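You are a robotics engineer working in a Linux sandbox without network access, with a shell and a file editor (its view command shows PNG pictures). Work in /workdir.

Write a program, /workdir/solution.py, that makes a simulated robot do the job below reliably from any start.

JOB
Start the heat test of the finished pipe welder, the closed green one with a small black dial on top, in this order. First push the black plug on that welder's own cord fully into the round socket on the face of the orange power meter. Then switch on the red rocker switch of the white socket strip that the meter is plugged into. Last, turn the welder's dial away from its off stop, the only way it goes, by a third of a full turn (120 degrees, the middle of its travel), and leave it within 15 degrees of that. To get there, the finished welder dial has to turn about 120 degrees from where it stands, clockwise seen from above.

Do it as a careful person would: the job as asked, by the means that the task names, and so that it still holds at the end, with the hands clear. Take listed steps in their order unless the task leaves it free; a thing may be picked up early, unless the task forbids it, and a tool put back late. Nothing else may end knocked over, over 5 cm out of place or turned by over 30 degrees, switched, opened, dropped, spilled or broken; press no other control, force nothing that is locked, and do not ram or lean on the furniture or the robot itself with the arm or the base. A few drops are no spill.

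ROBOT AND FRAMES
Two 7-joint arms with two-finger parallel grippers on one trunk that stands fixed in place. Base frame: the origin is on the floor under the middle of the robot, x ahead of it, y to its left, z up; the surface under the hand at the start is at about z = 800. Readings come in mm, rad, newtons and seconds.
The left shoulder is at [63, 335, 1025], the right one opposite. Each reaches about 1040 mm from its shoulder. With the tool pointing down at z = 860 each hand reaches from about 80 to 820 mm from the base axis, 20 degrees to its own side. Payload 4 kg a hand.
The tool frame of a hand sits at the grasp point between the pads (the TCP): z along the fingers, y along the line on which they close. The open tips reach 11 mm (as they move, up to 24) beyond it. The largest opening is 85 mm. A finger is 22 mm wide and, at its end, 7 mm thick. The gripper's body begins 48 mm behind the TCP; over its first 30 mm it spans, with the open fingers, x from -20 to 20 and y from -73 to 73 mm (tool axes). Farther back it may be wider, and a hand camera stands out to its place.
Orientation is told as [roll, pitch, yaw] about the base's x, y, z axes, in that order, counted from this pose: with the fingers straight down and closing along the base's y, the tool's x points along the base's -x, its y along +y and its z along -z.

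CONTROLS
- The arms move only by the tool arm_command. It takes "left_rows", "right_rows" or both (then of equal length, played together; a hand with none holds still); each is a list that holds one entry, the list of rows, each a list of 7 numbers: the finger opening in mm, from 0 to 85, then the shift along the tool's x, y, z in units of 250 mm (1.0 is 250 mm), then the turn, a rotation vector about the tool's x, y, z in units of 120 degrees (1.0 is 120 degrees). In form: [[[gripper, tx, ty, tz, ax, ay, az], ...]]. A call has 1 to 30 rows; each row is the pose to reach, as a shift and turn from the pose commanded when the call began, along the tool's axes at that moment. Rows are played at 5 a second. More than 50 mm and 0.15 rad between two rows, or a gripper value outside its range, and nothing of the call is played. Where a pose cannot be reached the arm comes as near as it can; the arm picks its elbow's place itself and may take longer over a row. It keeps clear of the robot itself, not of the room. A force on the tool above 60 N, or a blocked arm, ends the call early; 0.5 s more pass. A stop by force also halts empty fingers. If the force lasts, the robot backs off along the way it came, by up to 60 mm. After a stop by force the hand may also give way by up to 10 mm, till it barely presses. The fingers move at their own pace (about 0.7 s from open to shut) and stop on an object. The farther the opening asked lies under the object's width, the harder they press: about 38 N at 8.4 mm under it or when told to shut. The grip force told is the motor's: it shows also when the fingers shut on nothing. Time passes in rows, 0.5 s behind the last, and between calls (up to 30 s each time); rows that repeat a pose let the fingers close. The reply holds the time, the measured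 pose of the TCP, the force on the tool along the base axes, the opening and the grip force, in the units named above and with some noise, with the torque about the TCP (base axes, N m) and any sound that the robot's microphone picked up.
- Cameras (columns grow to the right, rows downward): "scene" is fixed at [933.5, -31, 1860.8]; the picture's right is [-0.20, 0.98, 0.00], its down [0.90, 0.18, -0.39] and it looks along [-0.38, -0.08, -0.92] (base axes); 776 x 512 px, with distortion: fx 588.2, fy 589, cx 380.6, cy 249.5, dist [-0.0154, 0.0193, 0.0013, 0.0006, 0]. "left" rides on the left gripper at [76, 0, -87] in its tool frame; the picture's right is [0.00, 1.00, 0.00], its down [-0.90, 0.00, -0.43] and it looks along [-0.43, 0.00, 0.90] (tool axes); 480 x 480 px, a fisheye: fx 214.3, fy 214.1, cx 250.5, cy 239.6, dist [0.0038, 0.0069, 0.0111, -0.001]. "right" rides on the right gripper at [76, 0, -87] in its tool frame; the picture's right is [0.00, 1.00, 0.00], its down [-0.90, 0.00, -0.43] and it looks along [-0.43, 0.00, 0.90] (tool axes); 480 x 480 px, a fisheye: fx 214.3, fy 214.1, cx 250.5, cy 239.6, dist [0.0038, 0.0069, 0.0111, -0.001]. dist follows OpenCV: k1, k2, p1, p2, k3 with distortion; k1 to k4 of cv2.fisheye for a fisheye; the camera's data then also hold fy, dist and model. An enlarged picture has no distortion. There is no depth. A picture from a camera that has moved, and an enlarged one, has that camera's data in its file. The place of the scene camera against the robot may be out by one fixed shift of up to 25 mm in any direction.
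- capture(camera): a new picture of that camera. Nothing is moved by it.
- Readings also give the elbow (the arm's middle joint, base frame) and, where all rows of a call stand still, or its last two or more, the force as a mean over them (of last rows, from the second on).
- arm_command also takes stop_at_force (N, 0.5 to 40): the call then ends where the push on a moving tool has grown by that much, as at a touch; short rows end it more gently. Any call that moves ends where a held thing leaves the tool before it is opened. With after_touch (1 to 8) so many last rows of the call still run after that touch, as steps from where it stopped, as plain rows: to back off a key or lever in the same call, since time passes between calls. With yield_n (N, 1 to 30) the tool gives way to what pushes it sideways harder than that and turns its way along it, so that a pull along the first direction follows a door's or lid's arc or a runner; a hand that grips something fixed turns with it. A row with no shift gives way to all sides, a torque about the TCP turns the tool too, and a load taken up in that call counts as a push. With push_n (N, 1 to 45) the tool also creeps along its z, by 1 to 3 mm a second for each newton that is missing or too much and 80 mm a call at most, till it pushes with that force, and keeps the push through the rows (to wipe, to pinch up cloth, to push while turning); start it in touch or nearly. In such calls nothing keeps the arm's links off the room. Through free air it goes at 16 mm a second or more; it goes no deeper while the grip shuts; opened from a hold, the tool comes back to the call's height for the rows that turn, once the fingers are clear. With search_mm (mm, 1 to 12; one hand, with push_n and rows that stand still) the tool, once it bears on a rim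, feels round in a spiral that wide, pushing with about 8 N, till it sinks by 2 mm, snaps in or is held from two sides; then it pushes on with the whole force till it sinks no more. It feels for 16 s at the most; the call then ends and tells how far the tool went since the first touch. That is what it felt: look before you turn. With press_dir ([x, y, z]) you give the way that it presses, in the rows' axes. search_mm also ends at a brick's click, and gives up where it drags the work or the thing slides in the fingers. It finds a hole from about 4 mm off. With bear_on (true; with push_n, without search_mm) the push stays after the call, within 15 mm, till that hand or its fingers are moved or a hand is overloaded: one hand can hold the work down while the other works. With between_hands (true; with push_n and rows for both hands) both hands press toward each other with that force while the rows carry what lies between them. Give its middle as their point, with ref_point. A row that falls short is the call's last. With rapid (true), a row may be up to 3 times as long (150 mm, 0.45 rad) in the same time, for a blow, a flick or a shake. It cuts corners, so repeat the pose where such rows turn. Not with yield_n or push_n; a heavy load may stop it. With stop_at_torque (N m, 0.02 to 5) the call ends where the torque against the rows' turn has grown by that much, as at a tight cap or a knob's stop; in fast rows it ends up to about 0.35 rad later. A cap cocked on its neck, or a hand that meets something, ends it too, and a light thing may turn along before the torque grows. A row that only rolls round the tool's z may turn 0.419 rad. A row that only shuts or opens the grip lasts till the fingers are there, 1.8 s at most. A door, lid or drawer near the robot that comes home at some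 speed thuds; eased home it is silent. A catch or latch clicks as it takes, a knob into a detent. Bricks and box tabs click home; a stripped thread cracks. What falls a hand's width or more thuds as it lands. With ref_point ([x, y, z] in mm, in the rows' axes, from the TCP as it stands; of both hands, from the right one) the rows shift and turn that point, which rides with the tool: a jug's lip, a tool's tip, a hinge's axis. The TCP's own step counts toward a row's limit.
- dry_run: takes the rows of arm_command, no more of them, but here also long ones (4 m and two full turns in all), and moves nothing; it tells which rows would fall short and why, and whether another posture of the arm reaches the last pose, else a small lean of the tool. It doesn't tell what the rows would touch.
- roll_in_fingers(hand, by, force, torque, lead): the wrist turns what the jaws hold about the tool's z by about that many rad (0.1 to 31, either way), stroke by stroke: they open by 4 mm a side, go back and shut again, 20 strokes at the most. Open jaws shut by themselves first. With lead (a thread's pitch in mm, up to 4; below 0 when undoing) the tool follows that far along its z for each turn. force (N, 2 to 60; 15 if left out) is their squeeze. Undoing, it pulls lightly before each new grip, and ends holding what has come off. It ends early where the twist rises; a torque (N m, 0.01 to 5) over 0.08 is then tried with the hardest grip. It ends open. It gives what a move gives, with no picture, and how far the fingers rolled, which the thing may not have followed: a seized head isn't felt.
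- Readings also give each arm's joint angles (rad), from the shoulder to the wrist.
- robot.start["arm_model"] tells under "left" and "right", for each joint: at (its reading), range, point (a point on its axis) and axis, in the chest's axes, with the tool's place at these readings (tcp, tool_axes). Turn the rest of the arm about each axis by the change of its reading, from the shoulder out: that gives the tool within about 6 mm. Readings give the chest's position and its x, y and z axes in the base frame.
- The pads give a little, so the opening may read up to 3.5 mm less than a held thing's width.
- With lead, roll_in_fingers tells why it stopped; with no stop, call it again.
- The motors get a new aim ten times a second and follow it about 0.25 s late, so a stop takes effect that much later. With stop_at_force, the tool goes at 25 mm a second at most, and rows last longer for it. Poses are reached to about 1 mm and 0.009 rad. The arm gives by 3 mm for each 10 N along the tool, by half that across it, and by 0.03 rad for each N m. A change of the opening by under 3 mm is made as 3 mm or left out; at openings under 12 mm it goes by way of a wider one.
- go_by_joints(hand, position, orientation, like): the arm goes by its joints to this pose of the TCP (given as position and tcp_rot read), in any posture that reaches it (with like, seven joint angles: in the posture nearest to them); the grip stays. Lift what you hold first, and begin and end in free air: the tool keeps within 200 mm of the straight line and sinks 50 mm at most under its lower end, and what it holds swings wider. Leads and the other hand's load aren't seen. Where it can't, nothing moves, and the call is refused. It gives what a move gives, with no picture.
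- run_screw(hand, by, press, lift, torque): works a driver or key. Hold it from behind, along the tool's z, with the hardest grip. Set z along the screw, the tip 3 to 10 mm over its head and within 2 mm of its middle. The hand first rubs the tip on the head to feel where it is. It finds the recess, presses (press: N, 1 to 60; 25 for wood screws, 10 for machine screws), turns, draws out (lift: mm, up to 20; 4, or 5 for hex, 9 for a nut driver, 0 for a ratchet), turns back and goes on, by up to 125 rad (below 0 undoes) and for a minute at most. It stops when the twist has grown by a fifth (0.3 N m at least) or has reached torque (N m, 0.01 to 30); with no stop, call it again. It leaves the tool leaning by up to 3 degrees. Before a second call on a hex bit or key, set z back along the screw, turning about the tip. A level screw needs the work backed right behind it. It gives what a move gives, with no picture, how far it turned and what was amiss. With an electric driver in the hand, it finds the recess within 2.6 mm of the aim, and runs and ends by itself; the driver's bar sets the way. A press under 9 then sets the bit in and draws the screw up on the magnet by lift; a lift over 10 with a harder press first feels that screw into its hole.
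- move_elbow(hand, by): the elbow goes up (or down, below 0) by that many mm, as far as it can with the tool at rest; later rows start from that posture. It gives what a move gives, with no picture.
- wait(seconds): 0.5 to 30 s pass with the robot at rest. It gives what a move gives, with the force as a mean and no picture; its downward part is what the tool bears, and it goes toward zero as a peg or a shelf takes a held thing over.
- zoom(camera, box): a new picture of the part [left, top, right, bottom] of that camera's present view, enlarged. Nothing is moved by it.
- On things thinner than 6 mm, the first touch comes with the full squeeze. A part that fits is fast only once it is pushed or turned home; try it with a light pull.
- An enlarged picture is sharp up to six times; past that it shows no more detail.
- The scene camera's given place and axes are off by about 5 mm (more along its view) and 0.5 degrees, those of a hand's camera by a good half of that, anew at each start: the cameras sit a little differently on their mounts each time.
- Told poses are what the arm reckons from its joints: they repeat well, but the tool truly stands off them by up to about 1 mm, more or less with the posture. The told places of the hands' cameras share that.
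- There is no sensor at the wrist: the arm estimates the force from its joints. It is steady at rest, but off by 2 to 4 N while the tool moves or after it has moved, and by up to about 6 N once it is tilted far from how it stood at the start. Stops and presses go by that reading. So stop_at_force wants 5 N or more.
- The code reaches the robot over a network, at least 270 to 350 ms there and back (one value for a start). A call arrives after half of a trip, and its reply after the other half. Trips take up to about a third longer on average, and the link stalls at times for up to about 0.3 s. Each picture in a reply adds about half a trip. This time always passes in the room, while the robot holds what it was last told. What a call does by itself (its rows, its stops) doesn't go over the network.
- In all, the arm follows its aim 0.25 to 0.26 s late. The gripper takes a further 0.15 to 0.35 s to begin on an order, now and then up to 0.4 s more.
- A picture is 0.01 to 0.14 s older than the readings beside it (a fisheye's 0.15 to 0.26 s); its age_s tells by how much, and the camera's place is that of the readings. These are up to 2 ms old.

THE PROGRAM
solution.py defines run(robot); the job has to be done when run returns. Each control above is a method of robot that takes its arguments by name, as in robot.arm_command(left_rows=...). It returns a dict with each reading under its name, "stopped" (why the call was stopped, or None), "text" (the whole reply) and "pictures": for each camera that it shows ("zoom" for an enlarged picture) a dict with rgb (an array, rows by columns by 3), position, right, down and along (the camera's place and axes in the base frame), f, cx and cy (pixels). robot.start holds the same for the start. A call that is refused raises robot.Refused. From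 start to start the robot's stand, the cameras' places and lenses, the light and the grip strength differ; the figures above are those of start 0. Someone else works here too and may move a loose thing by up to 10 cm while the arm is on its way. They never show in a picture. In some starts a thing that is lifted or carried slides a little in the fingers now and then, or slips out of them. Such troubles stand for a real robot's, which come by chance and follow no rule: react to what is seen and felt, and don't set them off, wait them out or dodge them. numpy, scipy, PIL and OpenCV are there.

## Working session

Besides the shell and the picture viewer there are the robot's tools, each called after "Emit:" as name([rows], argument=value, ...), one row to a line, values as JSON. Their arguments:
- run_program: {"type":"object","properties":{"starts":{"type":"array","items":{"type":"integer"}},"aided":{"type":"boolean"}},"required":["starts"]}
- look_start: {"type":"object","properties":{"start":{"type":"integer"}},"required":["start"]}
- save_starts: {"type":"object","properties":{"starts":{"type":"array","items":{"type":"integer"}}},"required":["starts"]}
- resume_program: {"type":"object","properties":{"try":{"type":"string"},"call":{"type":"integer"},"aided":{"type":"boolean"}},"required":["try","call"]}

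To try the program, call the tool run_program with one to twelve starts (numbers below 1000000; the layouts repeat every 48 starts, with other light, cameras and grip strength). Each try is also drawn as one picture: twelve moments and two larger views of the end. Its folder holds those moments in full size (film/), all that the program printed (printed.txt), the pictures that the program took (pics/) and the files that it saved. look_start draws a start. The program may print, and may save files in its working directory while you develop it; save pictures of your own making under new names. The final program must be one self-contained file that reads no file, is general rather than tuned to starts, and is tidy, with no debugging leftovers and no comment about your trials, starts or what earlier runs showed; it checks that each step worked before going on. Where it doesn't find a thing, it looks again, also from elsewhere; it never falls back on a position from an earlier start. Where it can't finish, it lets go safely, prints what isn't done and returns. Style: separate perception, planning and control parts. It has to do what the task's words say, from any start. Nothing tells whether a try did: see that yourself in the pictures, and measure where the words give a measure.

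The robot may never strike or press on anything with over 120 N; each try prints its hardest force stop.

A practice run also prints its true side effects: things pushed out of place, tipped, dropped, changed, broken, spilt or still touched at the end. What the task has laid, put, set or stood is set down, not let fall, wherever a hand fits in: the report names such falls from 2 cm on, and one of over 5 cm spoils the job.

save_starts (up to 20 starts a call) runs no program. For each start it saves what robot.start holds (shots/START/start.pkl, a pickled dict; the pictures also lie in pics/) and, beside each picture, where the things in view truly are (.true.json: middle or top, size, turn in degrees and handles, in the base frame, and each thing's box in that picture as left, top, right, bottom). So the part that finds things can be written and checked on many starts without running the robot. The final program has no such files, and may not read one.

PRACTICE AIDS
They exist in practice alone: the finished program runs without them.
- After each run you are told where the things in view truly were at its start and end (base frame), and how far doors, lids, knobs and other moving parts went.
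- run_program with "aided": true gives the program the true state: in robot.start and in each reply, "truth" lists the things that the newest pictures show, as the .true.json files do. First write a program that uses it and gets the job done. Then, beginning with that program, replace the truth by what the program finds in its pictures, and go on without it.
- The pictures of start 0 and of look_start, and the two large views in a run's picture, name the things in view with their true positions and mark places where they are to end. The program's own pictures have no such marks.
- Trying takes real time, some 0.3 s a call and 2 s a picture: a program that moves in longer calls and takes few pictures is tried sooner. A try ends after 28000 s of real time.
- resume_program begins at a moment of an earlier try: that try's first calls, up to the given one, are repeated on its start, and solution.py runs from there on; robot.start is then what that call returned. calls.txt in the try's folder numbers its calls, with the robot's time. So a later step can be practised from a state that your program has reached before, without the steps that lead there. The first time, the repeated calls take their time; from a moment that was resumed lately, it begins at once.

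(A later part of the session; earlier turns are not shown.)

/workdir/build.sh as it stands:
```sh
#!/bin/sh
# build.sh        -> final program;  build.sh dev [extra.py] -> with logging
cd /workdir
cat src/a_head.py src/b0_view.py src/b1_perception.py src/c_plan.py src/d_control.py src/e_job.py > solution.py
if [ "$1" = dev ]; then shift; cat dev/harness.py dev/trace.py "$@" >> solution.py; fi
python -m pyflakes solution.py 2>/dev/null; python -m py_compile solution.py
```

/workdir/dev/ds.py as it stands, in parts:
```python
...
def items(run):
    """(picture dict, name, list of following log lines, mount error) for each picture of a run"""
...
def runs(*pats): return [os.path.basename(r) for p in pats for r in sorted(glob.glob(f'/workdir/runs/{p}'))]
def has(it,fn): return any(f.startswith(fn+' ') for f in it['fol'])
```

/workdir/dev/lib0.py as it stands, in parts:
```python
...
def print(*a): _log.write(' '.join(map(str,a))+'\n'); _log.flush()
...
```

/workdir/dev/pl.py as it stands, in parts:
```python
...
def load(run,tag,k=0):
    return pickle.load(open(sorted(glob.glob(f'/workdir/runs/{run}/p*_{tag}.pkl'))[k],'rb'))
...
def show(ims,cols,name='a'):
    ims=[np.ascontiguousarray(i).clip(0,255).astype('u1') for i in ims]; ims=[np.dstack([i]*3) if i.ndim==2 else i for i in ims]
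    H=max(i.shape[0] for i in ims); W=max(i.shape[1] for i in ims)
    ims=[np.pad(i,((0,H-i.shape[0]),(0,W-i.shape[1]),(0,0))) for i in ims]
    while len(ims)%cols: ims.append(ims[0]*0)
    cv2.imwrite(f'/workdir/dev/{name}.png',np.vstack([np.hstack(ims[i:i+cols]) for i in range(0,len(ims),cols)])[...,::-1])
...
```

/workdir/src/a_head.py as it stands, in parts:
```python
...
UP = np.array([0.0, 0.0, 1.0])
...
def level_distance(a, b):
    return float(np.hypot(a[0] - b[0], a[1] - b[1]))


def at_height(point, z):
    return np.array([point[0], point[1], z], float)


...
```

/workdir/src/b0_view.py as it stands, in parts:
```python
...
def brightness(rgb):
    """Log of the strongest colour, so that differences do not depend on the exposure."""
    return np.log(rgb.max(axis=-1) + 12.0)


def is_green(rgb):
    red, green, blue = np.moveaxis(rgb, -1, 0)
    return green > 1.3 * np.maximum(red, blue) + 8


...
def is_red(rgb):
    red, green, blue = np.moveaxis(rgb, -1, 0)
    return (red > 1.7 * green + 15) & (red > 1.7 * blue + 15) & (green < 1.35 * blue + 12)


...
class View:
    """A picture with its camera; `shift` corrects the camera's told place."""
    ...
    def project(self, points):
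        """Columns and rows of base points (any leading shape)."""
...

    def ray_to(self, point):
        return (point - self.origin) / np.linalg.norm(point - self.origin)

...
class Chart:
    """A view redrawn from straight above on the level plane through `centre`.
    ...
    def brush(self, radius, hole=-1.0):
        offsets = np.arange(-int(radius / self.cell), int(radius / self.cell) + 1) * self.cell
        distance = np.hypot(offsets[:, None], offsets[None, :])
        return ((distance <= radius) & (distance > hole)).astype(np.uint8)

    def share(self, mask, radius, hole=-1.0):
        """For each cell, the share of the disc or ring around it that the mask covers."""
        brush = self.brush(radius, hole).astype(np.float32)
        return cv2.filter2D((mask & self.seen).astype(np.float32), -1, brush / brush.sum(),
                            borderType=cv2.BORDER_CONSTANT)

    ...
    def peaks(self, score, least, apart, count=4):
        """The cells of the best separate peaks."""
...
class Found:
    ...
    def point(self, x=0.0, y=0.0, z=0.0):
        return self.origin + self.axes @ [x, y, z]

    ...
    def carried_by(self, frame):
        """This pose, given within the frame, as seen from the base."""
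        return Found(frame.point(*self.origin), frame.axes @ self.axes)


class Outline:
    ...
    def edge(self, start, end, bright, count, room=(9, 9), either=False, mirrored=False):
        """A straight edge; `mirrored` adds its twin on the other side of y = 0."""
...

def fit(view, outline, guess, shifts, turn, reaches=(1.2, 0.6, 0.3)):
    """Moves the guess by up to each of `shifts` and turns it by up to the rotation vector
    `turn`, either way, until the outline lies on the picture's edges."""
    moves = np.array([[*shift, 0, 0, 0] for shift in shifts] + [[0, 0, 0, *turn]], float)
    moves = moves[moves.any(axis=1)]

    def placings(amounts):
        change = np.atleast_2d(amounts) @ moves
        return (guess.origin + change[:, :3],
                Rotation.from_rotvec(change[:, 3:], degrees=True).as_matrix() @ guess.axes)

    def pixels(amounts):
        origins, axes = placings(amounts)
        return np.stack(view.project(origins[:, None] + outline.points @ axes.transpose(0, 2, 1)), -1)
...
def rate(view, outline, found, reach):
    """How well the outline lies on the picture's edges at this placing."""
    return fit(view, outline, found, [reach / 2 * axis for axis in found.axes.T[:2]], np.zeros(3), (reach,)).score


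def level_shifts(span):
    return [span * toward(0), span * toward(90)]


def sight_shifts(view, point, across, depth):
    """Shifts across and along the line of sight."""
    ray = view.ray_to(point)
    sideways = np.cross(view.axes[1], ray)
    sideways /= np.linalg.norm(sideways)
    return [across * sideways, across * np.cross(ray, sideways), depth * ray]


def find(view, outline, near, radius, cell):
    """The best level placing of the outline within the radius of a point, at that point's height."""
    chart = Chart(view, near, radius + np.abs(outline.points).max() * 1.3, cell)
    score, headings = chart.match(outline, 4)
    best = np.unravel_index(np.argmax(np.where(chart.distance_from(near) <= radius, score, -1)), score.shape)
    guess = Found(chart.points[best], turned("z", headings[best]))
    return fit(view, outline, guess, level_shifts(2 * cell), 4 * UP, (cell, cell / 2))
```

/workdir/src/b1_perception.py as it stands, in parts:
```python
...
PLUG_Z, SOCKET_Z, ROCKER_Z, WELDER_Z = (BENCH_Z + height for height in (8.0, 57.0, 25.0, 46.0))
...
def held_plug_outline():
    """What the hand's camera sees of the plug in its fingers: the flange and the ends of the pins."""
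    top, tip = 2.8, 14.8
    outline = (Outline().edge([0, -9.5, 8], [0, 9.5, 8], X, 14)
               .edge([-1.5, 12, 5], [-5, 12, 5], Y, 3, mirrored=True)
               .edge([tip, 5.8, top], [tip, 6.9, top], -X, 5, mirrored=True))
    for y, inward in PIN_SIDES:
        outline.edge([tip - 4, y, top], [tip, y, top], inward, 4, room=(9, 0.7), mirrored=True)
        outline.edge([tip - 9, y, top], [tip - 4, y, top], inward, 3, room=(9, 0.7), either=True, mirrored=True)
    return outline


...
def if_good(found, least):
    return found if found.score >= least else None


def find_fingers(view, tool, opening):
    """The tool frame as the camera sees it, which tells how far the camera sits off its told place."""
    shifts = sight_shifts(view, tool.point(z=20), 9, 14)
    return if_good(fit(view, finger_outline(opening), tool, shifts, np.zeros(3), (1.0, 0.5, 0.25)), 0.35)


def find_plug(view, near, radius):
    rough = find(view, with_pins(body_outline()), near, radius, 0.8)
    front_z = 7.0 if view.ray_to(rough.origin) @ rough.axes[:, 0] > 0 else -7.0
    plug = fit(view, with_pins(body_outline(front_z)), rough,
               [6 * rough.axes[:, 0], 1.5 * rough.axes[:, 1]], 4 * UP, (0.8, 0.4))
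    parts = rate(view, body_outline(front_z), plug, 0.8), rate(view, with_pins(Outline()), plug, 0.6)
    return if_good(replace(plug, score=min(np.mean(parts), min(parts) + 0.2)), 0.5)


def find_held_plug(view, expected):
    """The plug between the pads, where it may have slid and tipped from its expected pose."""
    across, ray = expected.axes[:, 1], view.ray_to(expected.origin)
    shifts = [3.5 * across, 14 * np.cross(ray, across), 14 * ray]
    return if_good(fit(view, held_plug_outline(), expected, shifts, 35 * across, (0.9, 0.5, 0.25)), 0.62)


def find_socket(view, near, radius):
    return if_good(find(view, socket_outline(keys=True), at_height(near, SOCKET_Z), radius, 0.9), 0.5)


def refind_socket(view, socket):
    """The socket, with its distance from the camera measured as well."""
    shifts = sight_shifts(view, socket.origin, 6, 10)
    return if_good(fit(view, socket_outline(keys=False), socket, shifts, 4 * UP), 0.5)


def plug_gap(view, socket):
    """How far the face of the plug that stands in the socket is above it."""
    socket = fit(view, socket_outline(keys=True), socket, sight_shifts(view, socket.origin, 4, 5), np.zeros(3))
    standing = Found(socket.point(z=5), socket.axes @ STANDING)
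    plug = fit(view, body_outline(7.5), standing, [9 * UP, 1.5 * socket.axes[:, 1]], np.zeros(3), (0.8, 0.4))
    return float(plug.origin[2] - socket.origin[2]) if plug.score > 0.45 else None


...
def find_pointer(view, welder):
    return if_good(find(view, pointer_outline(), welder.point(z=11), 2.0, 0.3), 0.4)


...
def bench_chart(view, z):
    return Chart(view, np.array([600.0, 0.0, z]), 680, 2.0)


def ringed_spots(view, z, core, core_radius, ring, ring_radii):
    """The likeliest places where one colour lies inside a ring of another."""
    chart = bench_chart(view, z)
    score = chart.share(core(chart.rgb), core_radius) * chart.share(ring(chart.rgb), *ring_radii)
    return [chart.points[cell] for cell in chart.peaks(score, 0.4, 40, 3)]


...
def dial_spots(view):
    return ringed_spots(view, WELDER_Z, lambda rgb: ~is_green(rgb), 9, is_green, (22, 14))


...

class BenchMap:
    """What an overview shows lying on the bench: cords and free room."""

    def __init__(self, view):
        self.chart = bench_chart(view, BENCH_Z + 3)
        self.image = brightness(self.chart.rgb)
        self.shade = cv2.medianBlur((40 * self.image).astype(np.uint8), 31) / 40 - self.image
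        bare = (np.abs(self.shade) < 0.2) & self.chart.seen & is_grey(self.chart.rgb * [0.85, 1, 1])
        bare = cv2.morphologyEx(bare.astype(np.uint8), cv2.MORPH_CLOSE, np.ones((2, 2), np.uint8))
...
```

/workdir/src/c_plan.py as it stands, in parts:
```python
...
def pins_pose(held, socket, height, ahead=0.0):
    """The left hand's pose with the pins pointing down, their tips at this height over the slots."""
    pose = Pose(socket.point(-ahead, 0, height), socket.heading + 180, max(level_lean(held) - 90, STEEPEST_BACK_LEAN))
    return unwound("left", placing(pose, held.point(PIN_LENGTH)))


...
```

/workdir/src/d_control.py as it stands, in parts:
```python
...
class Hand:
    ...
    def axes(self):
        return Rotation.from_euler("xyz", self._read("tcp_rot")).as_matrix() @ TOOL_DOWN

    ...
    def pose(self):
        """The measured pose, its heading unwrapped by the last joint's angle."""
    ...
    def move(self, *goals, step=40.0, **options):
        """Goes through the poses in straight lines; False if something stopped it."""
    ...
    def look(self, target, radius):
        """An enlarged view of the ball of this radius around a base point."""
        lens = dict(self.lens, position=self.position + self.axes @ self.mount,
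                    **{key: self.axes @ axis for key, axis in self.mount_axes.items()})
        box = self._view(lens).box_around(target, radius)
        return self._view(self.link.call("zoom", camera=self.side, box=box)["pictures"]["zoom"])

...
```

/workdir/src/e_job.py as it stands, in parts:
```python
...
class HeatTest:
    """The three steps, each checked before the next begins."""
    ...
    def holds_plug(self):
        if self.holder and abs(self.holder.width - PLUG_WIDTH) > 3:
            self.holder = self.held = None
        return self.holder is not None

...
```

View /workdir/dev/a.png

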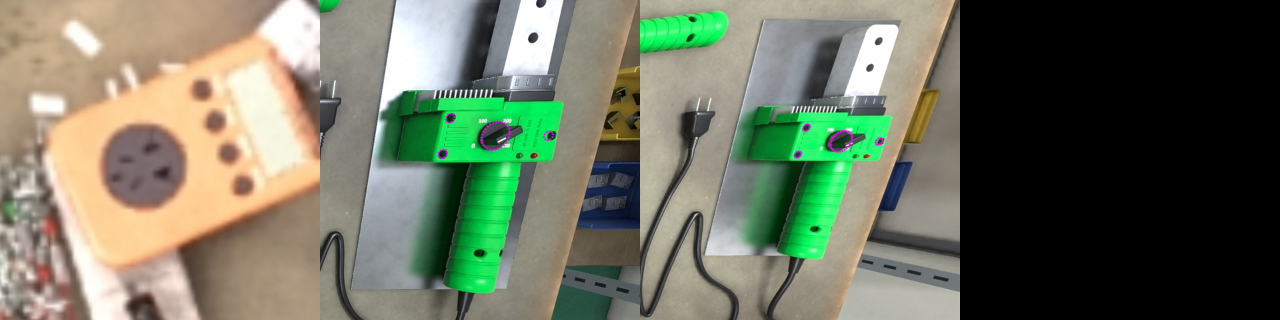

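```bash
cd /workdir; cat > dev/t_weld2.py <<'E'
exec(open('/workdir/dev/ds.py').read())
ims=[]
for r in runs('02*'):
    its=items(r); t=[it['truth'] for it in its if 'finished welder dial' in it['truth']][0]
    d=at_height(t['finished welder dial']['centre'],WELDER_Z)
    k=[i for i,it in enumerate(its) if has(it,'find_welder')][0]; it=its[k-1]; v=it['view']()
    z=its[k]['view']()
    print(r,[int(level_distance(s,d)) for s in dial_spots(v)],np.round(z.project(d)),z.rgb.shape,its[k]['fol'][-1])
    if r in('022_start20','022_start25','022_start24','022_start19'):
        c=Chart(v,d,80,0.5); ims+= [c.rgb,255*is_green(c.rgb),cv2.resize(z.rgb,c.rgb.shape[:2])]
show([cv2.resize(i.astype('u1'),(210,210)) for i in ims],6)
E
python dev/t_weld2.py
```

```text
020_start12 [4, 641, 216] [198. 297.] (480, 480, 3) find_welder [ 760.6 -437.3  846. ] h -1.3 score 0.73
020_start14 [1, 658, 220] [219. 290.] (480, 480, 3) find_welder [ 662.5 -384.6  846. ] h -0.3 score 0.63
020_start15 [5, 652, 221] [203. 307.] (480, 480, 3) find_welder [ 717.3 -387.3  846. ] h -0.9 score 0.54
020_start16 [3, 652, 624] [217. 295.] (480, 480, 3) find_welder [ 762.3 -382.5  846. ] h -0.7 score 0.76
020_start17 [4, 643, 223] [197. 307.] (480, 480, 3) find_welder [ 717.6 -435.4  846. ] h -0.8 score 0.72
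020_start18 [1, 645, 221] [199. 303.] (480, 480, 3) find_welder [ 763.9 -435.6  846. ] h -1.1 score 0.73
021_start12 [2, 641, 615] [198. 300.] (480, 480, 3) find_welder [ 760.5 -437.3  846. ] h -1.4 score 0.74
021_start13 [6, 643, 228] [194. 309.] (480, 480, 3) find_welder [ 669.3 -438.1  846. ] h 0.2 score 0.53
021_start18 [1, 645, 221] [195. 308.] (480, 480, 3) find_welder [ 763.9 -435.6  846. ] h -1.1 score 0.74
022_start19 [5, 646, 227] [197. 300.] (480, 480, 3) find_welder [ 667.4 -436.4  846. ] h -0.5 score 0.62
022_start20 [644, 223, 614] [1018. -171.] (480, 480, 3) find_welder None
022_start21 [5, 651, 214] [210. 289.] (480, 480, 3) find_welder [ 711.  -387.5  846. ] h -0.5 score 0.69
022_start22 [6, 641, 219] [205. 315.] (480, 480, 3) find_welder [ 769.1 -386.5  846. ] h -0.2 score 0.74
022_start23 [638, 7, 222] [1121. -226.] (480, 480, 3) find_welder None
022_start24 [3, 656, 221] [195. 308.] (480, 480, 3) find_welder [ 765.4 -437.   846. ] h -1.2 score 0.69
022_start25 [650, 229, 625] [1114. -206.] (480, 480, 3) find_welder None
022_start26 [7, 655, 220] [201. 309.] (480, 480, 3) find_welder [ 669.6 -388.5  846. ] h -0.3 score 0.56
```

View /workdir/dev/a.png

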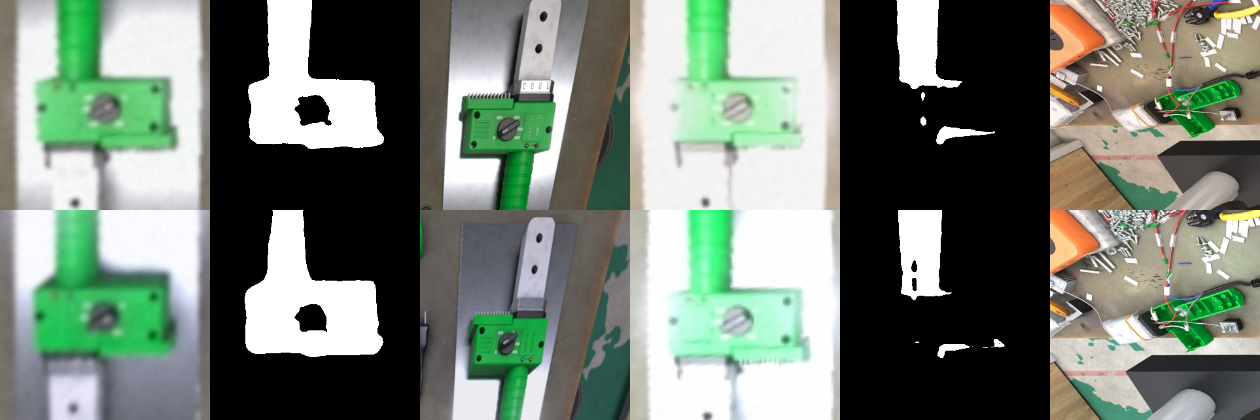

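```bash
cd /workdir; grep -n "is_green\|is_orange\|is_red\|is_grey" src/*.py; cat > dev/t_spots2.py <<'E'
exec(open('/workdir/dev/ds.py').read())
def ramp(v,lo,hi): return np.clip((v-lo)/(hi-lo),0,1)
def greenness(rgb):
    r,g,b=np.moveaxis(rgb,-1,0); return ramp(g-np.maximum(r,b),8,30)
def orangeness(rgb):
    r,g,b=np.moveaxis(rgb,-1,0); return ramp(np.minimum(r-g,3*(g-b)+15),18,50)
def redness(rgb):
    r,g,b=np.moveaxis(rgb,-1,0); return ramp(r-g-2*np.maximum(g-b,0),25,70)
def share(c,m,radius,hole=-1.):
    br=c.brush(radius,hole).astype('f4'); return cv2.filter2D((m*c.seen).astype('f4'),-1,br/br.sum(),borderType=cv2.BORDER_CONSTANT)
def ringed(view,z,colour,cr,rr,inside=False):
    c=bench_chart(view,z); m=colour(c.rgb); m=1-m if inside else m
    dark=share(c,brightness(c.rgb),*rr)-share(c,brightness(c.rgb),cr)
    s=share(c,1-m,cr)*share(c,m,*rr)
    if not inside: s=s*(0.5+0.5*ramp(dark,0,0.4))
    return [(c.points[k],s[k]) for k in c.peaks(s,0.15,40,6)]
new=dict(socket=lambda v:ringed(v,SOCKET_Z,orangeness,18,(34,26)),dial=lambda v:ringed(v,WELDER_Z,greenness,9,(22,14)),rocker=lambda v:ringed(v,ROCKER_Z,redness,7,(24,14),True))
old=dict(socket=socket_spots,dial=dial_spots,rocker=rocker_spots)
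def targets(t): return dict(socket=at_height(np.array(t['power meter']['centre'])+[5,-15,0],SOCKET_Z),dial=at_height(t['finished welder dial']['centre'],WELDER_Z),rocker=at_height(t['socket strip switch']['centre'],ROCKER_Z))
V=[]
for r in runs('02*'):
    its=items(r); t=[it['truth'] for it in its if 'finished welder dial' in it['truth']][0]; seen=set()
    for it in its:
        key=(it['h'],tuple(np.round(it['frame'].origin/20)))
        if it['kind']=='capture' and key not in seen: seen.add(key); V.append((r+it['name'],it['z'],targets(t)))
T={int(r.split('start')[1])%6:t for (r,t) in [(n[:11],t) for n,_,t in V]}
for s in range(40):
    d=pickle.load(open(f'/workdir/shots/{s}/start.pkl','rb'))
    for c in('left','right','scene'): V.append((f'shot{s}{c}',d['pictures'][c],T[s%6]))
def one(a):
    n,z,tg=a; v=View(z); out=[]
    for k,p in tg.items():
        dist=np.linalg.norm(p-v.origin); ray=v.ray_to(p)
        if 'scene' not in n and (dist>620 or ray@v.axes[2]<0.62 or ray[2]>-0.6): continue
        N=new[k](v); O=old[k](v)
        if k=='rocker': N=[q for q in N if level_distance(q[0],tg['socket'])<250]; O=[q for q in O if level_distance(q,tg['socket'])<250]
        rn=[i for i,q in enumerate(N) if level_distance(q[0],p)<25]; ro=[i for i,q in enumerate(O) if level_distance(q,p)<25]
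        out.append((k,'scene' if 'scene' in n else 'shot' if 'shot' in n else 'run',n,rn[0] if rn else 9,ro[0] if ro else 9,N[rn[0]][1] if rn else 0))
    return out
from multiprocessing import Pool
from collections import Counter
with Pool(2) as P: R=sum(P.map(one,V),[])
for k in new:
    for src in('run','shot','scene'):
        S=[r for r in R if r[:2]==(k,src)]
        print(k,src,len(S),'new',sorted(Counter(r[3] for r in S).items()),'old',sorted(Counter(r[4] for r in S).items()),'min score',np.sort([r[5] for r in S])[:5].round(2).tolist(),[r[2] for r in S if r[3]>2][:6])
E
OMP_NUM_THREADS=1 python dev/t_spots2.py
```

```text
src/b0_view.py:12:def is_green(rgb):
src/b0_view.py:17:def is_orange(rgb):
src/b0_view.py:22:def is_red(rgb):
src/b0_view.py:27:def is_grey(rgb):
src/b1_perception.py:136:    if is_red(face).mean() < 0.3:
src/b1_perception.py:176:    return ringed_spots(view, SOCKET_Z, is_grey, 18, is_orange, (34, 26))
src/b1_perception.py:180:    return ringed_spots(view, WELDER_Z, lambda rgb: ~is_green(rgb), 9, is_green, (22, 14))
src/b1_perception.py:184:    return ringed_spots(view, ROCKER_Z, is_red, 7, is_grey, (24, 14))
src/b1_perception.py:194:        bare = (np.abs(self.shade) < 0.2) & self.chart.seen & is_grey(self.chart.rgb * [0.85, 1, 1])
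socket run 29 new [(0, 29)] old [(0, 27), (9, 2)] min score [0.4300000071525574, 0.800000011920929, 0.9200000166893005, 0.949999988079071, 0.9599999785423279] []
socket shot 40 new [(0, 28), (2, 3), (3, 2), (4, 1), (9, 6)] old [(0, 25), (9, 15)] min score [0.0, 0.0, 0.0, 0.0, 0.0] ['shot0left', 'shot30left', 'shot31left', 'shot32left', 'shot34left', 'shot35left']
socket scene 40 new [(0, 30), (4, 1), (9, 9)] old [(0, 29), (1, 1), (9, 10)] min score [0.0, 0.0, 0.0, 0.0, 0.0] ['shot30scene', 'shot31scene', 'shot32scene', 'shot33scene', 'shot34scene', 'shot35scene']
dial run 31 new [(0, 31)] old [(0, 25), (1, 2), (9, 4)] min score [0.49000000953674316, 0.5, 0.5199999809265137, 0.6100000143051147, 0.6700000166893005] []
dial shot 17 new [(0, 3), (1, 4), (3, 1), (5, 1), (9, 8)] old [(1, 2), (9, 15)] min score [0.0, 0.0, 0.0, 0.0, 0.0] ['shot0right', 'shot1right', 'shot23right', 'shot28right', 'shot29right', 'shot31right']
dial scene 40 new [(0, 29), (2, 3), (9, 8)] old [(0, 24), (1, 3), (9, 13)] min score [0.0, 0.0, 0.0, 0.0, 0.0] ['shot10scene', 'shot30scene', 'shot31scene', 'shot32scene', 'shot33scene', 'shot34scene']
rocker run 29 new [(0, 29)] old [(0, 29)] min score [0.7799999713897705, 0.7799999713897705, 0.8199999928474426, 0.8299999833106995, 0.9300000071525574] []
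rocker shot 35 new [(0, 18), (9, 17)] old [(0, 18), (9, 17)] min score [0.0, 0.0, 0.0, 0.0, 0.0] ['shot1left', 'shot3left', 'shot4left', 'shot5left', 'shot9left', 'shot21left']
rocker scene 40 new [(0, 29), (5, 1), (9, 10)] old [(0, 29), (9, 11)] min score [0.0, 0.0, 0.0, 0.0, 0.0] ['shot27scene', 'shot30scene', 'shot31scene', 'shot32scene', 'shot33scene', 'shot34scene']
```

```bash
cd /workdir; python - <<'E'
import json
for s in range(26,40):
    t=json.load(open(f'/workdir/shots/{s}/pics/000_scene.true.json')); t=t if isinstance(t,list) else t.get('things',t)
    print(s,{x['name'][-6:]:x['centre'] for x in t if x['name'] in('power meter','finished welder dial','finished welder plug')})
E
sed -i "s#^    d=pickle.load(open(f'/workdir/shots/{s}/start.pkl','rb'))#    d=pickle.load(open(f'/workdir/shots/{s}/start.pkl','rb')); tt={x['name']:x for c in('left','right','scene') for x in json.load(open(f'/workdir/shots/{s}/pics/000_{c}.true.json'))}\n    if not all(k in tt for k in('power meter','finished welder dial','socket strip switch')): continue#; s#T\[s%6\]#targets(tt)#" dev/t_spots2.py; OMP_NUM_THREADS=1 python dev/t_spots2.py
```

```text
26 {'r plug': [687.0, -265.0, 808.0], ' meter': [505.0, 354.0, 832.0], 'r dial': [666.0, -387.0, 853.0]}
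27 {'r plug': [737.0, -265.0, 808.0], ' meter': [555.0, 354.0, 832.0], 'r dial': [716.0, -387.0, 853.0]}
28 {'r plug': [787.0, -265.0, 808.0], ' meter': [605.0, 354.0, 832.0], 'r dial': [766.0, -387.0, 853.0]}
29 {'r plug': [737.0, -315.0, 808.0], ' meter': [555.0, 304.0, 832.0], 'r dial': [716.0, -437.0, 853.0]}
30 {'r plug': [687.0, -265.0, 808.0], ' meter': [505.0, 354.0, 832.0], 'r dial': [666.0, -387.0, 853.0]}
31 {'r plug': [737.0, -265.0, 808.0], ' meter': [555.0, 354.0, 832.0], 'r dial': [716.0, -387.0, 853.0]}
32 {'r plug': [787.0, -265.0, 808.0], ' meter': [605.0, 354.0, 832.0], 'r dial': [766.0, -387.0, 853.0]}
33 {'r plug': [737.0, -315.0, 808.0], ' meter': [555.0, 304.0, 832.0], 'r dial': [716.0, -437.0, 853.0]}
34 {'r plug': [687.0, -265.0, 808.0], ' meter': [505.0, 354.0, 832.0], 'r dial': [666.0, -387.0, 853.0]}
35 {'r plug': [737.0, -265.0, 808.0], ' meter': [555.0, 354.0, 832.0], 'r dial': [716.0, -387.0, 853.0]}
36 {'r plug': [787.0, -265.0, 808.0], ' meter': [605.0, 354.0, 832.0], 'r dial': [766.0, -387.0, 853.0]}
37 {'r plug': [737.0, -315.0, 808.0], ' meter': [555.0, 304.0, 832.0], 'r dial': [716.0, -437.0, 853.0]}
38 {'r plug': [737.0, -265.0, 808.0], ' meter': [555.0, 354.0, 832.0], 'r dial': [716.0, -387.0, 853.0]}
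39 {'r plug': [787.0, -265.0, 808.0], ' meter': [605.0, 354.0, 832.0], 'r dial': [766.0, -387.0, 853.0]}Traceback (most recent call last):
  File "/workdir/dev/t_spots2.py", line 28, in <module>
    d=pickle.load(open(f'/workdir/shots/{s}/start.pkl','rb')); tt={x['name']:x for c in('left','right','scene') for x in json.load(open(f'/workdir/shots/{s}/pics/000_{c}.true.json'))}
                                                                   ~^^^^^^^^
TypeError: string indices must be integers, not 'str'
```

```bash
cd /workdir; sed -i "s#000_{c}.true.json'))}#000_{c}.true.json'))['things']}#" dev/t_spots2.py; OMP_NUM_THREADS=1 python dev/t_spots2.py
```

```text
socket run 29 new [(0, 29)] old [(0, 27), (9, 2)] min score [0.4300000071525574, 0.800000011920929, 0.9200000166893005, 0.949999988079071, 0.9599999785423279] []
socket shot 40 new [(0, 36), (2, 3), (9, 1)] old [(0, 33), (9, 7)] min score [0.0, 0.27, 0.34, 0.34, 0.47] ['shot0left']
socket scene 40 new [(0, 40)] old [(0, 38), (9, 2)] min score [0.6700000166893005, 0.9599999785423279, 0.9800000190734863, 0.9800000190734863, 0.9900000095367432] []
dial run 31 new [(0, 31)] old [(0, 25), (1, 2), (9, 4)] min score [0.49000000953674316, 0.5, 0.5199999809265137, 0.6100000143051147, 0.6700000166893005] []
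dial shot 15 new [(0, 3), (1, 4), (2, 1), (3, 1), (9, 6)] old [(1, 2), (9, 13)] min score [0.0, 0.0, 0.0, 0.0, 0.0] ['shot0right', 'shot1right', 'shot23right', 'shot28right', 'shot29right', 'shot32right']
dial scene 40 new [(0, 38), (9, 2)] old [(0, 33), (1, 3), (9, 4)] min score [0.0, 0.0, 0.55, 0.63, 0.67] ['shot10scene', 'shot36scene']
rocker run 29 new [(0, 29)] old [(0, 29)] min score [0.7799999713897705, 0.7799999713897705, 0.8199999928474426, 0.8299999833106995, 0.9300000071525574] []
rocker shot 34 new [(0, 23), (9, 11)] old [(0, 23), (9, 11)] min score [0.0, 0.0, 0.0, 0.0, 0.0] ['shot1left', 'shot3left', 'shot4left', 'shot5left', 'shot9left', 'shot21left']
rocker scene 40 new [(0, 39), (9, 1)] old [(0, 39), (9, 1)] min score [0.0, 0.96, 0.98, 0.98, 0.98] ['shot27scene']
```

```bash
cd /workdir; python - <<'E'
p='src/b0_view.py'; s=open(p).read()
a=s.index('def is_green'); b=s.index('def is_grey')
s=s[:a]+'''def ramp(value, low, high):
    return np.clip((value - low) / (high - low), 0, 1)


def greenness(rgb):
    """Colours are told by differences, which outlast glare better than ratios do."""
    red, green, blue = np.moveaxis(rgb, -1, 0)
    return ramp(green - np.maximum(red, blue), 8, 30)


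def orangeness(rgb):
    red, green, blue = np.moveaxis(rgb, -1, 0)
    return ramp(np.minimum(red - green, 3 * (green - blue) + 15), 18, 50)


def redness(rgb):
    red, green, blue = np.moveaxis(rgb, -1, 0)
    return ramp(red - green - 2 * np.maximum(green - blue, 0), 25, 70)


'''+s[b:]
s=s.replace('''    def share(self, mask, radius, hole=-1.0):
        """For each cell, the share of the disc or ring around it that the mask covers."""
        brush = self.brush(radius, hole).astype(np.float32)
        return cv2.filter2D((mask & self.seen).astype(np.float32), -1, brush / brush.sum(),''','''    def mean(self, values, radius, hole=-1.0):
        """For each cell, the mean over the disc or ring around it."""
        brush = self.brush(radius, hole).astype(np.float32)
        return cv2.filter2D((values * self.seen).astype(np.float32), -1, brush / brush.sum(),''')
s=s.replace('''    def ray_to(self, point):''','''    def in_red(self):
        return View(dict(self.picture, rgb=self.rgb[..., [0, 0, 0]], position=self.origin))

    def ray_to(self, point):''')
s=s.replace('''def fit(view, outline, guess, shifts, turn, reaches=(1.2, 0.6, 0.3)):
    """Moves the guess by up to each of `shifts` and turns it by up to the rotation vector
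    `turn`, either way, until the outline lies on the picture's edges."""
    moves = np.array([[*shift, 0, 0, 0] for shift in shifts] + [[0, 0, 0, *turn]], float)
    moves = moves[moves.any(axis=1)]
''','''def fit(view, outline, guess, shifts, turns=(), reaches=(1.2, 0.6, 0.3)):
    """Moves the guess by up to each of `shifts` and turns it by up to each of the rotation
    vectors `turns`, either way, until the outline lies on the picture's edges."""
    moves = np.array([[*shift, 0, 0, 0] for shift in shifts] + [[0, 0, 0, *turn] for turn in turns], float)
''')
s=s.replace("for axis in found.axes.T[:2]], np.zeros(3), (reach,))","for axis in found.axes.T[:2]], reaches=(reach,))")
s=s.replace("level_shifts(2 * cell), 4 * UP,","level_shifts(2 * cell), [4 * UP],")
open(p,'w').write(s)
p='src/b1_perception.py'; s=open(p).read()
s=s.replace("shifts, np.zeros(3), (1.0, 0.5, 0.25))","shifts, reaches=(1.0, 0.5, 0.25))")
s=s.replace("1.5 * rough.axes[:, 1]], 4 * UP,","1.5 * rough.axes[:, 1]], [4 * UP],")
s=s.replace("socket, shifts, 4 * UP)","socket, shifts, [4 * UP])")
s=s.replace("sight_shifts(view, socket.origin, 4, 5), np.zeros(3))","sight_shifts(view, socket.origin, 4, 5))")
s=s.replace("1.5 * socket.axes[:, 1]], np.zeros(3), (0.8, 0.4))","1.5 * socket.axes[:, 1]], reaches=(0.8, 0.4))")
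s=s.replace("is_red(face).mean() < 0.3","redness(face).mean() < 0.3")
s=s.replace("welder.point(z=11), 2.0, 0.3), 0.4)","welder.point(z=11), 2.0, 0.3), 0.35)")
a=s.index('def ringed_spots'); b=s.index('class BenchMap')
s=s[:a]+'''def ringed_spots(view, z, ring_colour, radii, dark_core):
    """The likeliest places where a ring of a colour holds a core that lacks it."""
    chart, (core, inner, outer) = bench_chart(view, z), radii
    colour, image = ring_colour(chart.rgb), brightness(chart.rgb)
    score = chart.mean(1 - colour, core) * chart.mean(colour, outer, inner)
    if dark_core:
        score *= ramp(chart.mean(image, outer, inner) - chart.mean(image, core), -0.4, 0.4).clip(0.5)
    return [chart.points[cell] for cell in chart.peaks(score, 0.25, 40, 3)]


def socket_spots(view):
    return ringed_spots(view, SOCKET_Z, orangeness, (18, 26, 34), dark_core=True)


def dial_spots(view):
    return ringed_spots(view, WELDER_Z, greenness, (9, 14, 22), dark_core=True)


def rocker_spots(view):
    return ringed_spots(view, ROCKER_Z, lambda rgb: 1 - redness(rgb), (7, 14, 24), dark_core=False)


'''+s[b:]
s=s.replace('''            .edge([tip, 5.8, top], [tip, 6.9, top], -X, 5, mirrored=True))
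''','''            .edge([tip, 5.8, top], [tip, 6.9, top], -X, 5, mirrored=True))
''')
s=s.replace('''    """What the hand's camera sees of the plug in its fingers: the flange and the ends of the pins."""''','''    """What the hand's camera sees of the plug in its fingers: the flange, the taper and the pins."""''')
s=s.replace('''               .edge([-1.5, 12, 5], [-5, 12, 5], Y, 3, mirrored=True)
''','''               .edge([-1.5, 12, 5], [-5, 12, 5], Y, 3, mirrored=True)
               .edge([-23, 9.3, 0], [-28, 5.7, 0], Y, 7, mirrored=True)
''')
a=s.index('def find_held_plug'); b=s.index('def find_socket')
s=s[:a]+'''def find_held_plug(view, expected):
    """The plug between the pads, where it may have slid, tipped and swung from its expected pose.
    The bare pins mirror the orange meter, so they stand out best in red."""
    across, ray = expected.axes[:, 1], view.ray_to(expected.origin)
    shifts = [3.5 * across, 14 * np.cross(ray, across), 14 * ray]
    turns = [35 * across, 4 * expected.axes[:, 2]]
    return if_good(fit(view.in_red(), held_plug_outline(), expected, shifts, turns, (0.9, 0.5, 0.25)), 0.5)


'''+s[b:]
open(p,'w').write(s)
E
cat > dev/x_held.py <<'E'


def _collect(self):
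    hand=self.holder; spy=self.link.robot
    for height,ahead in ((15,5),(15,0),(20,12),(25,8),(12,3),(30,15),(45,25)):
        hand.move(pins_pose(self.held,self.socket,height,ahead),step=15,stop_at_force=12)
        if not self.holds_plug(): break
        spy.tag=f'held{height}_{ahead}'; hand.look(self.held.carried_by(hand.frame).point(-6),36)
        if height<=15: spy.tag=f'sock{height}_{ahead}'; hand.look(self.socket.point(z=5),32)
    raise KeyboardInterrupt
HeatTest.line_up=_collect
HeatTest.search_rocker=lambda s:None
HeatTest.clear_hands=lambda s:None
_run2=run
def run(robot):
    try: _run2(robot)
    except KeyboardInterrupt: pass
E
./build.sh dev dev/x_held.py
```

```text
(no output)
```

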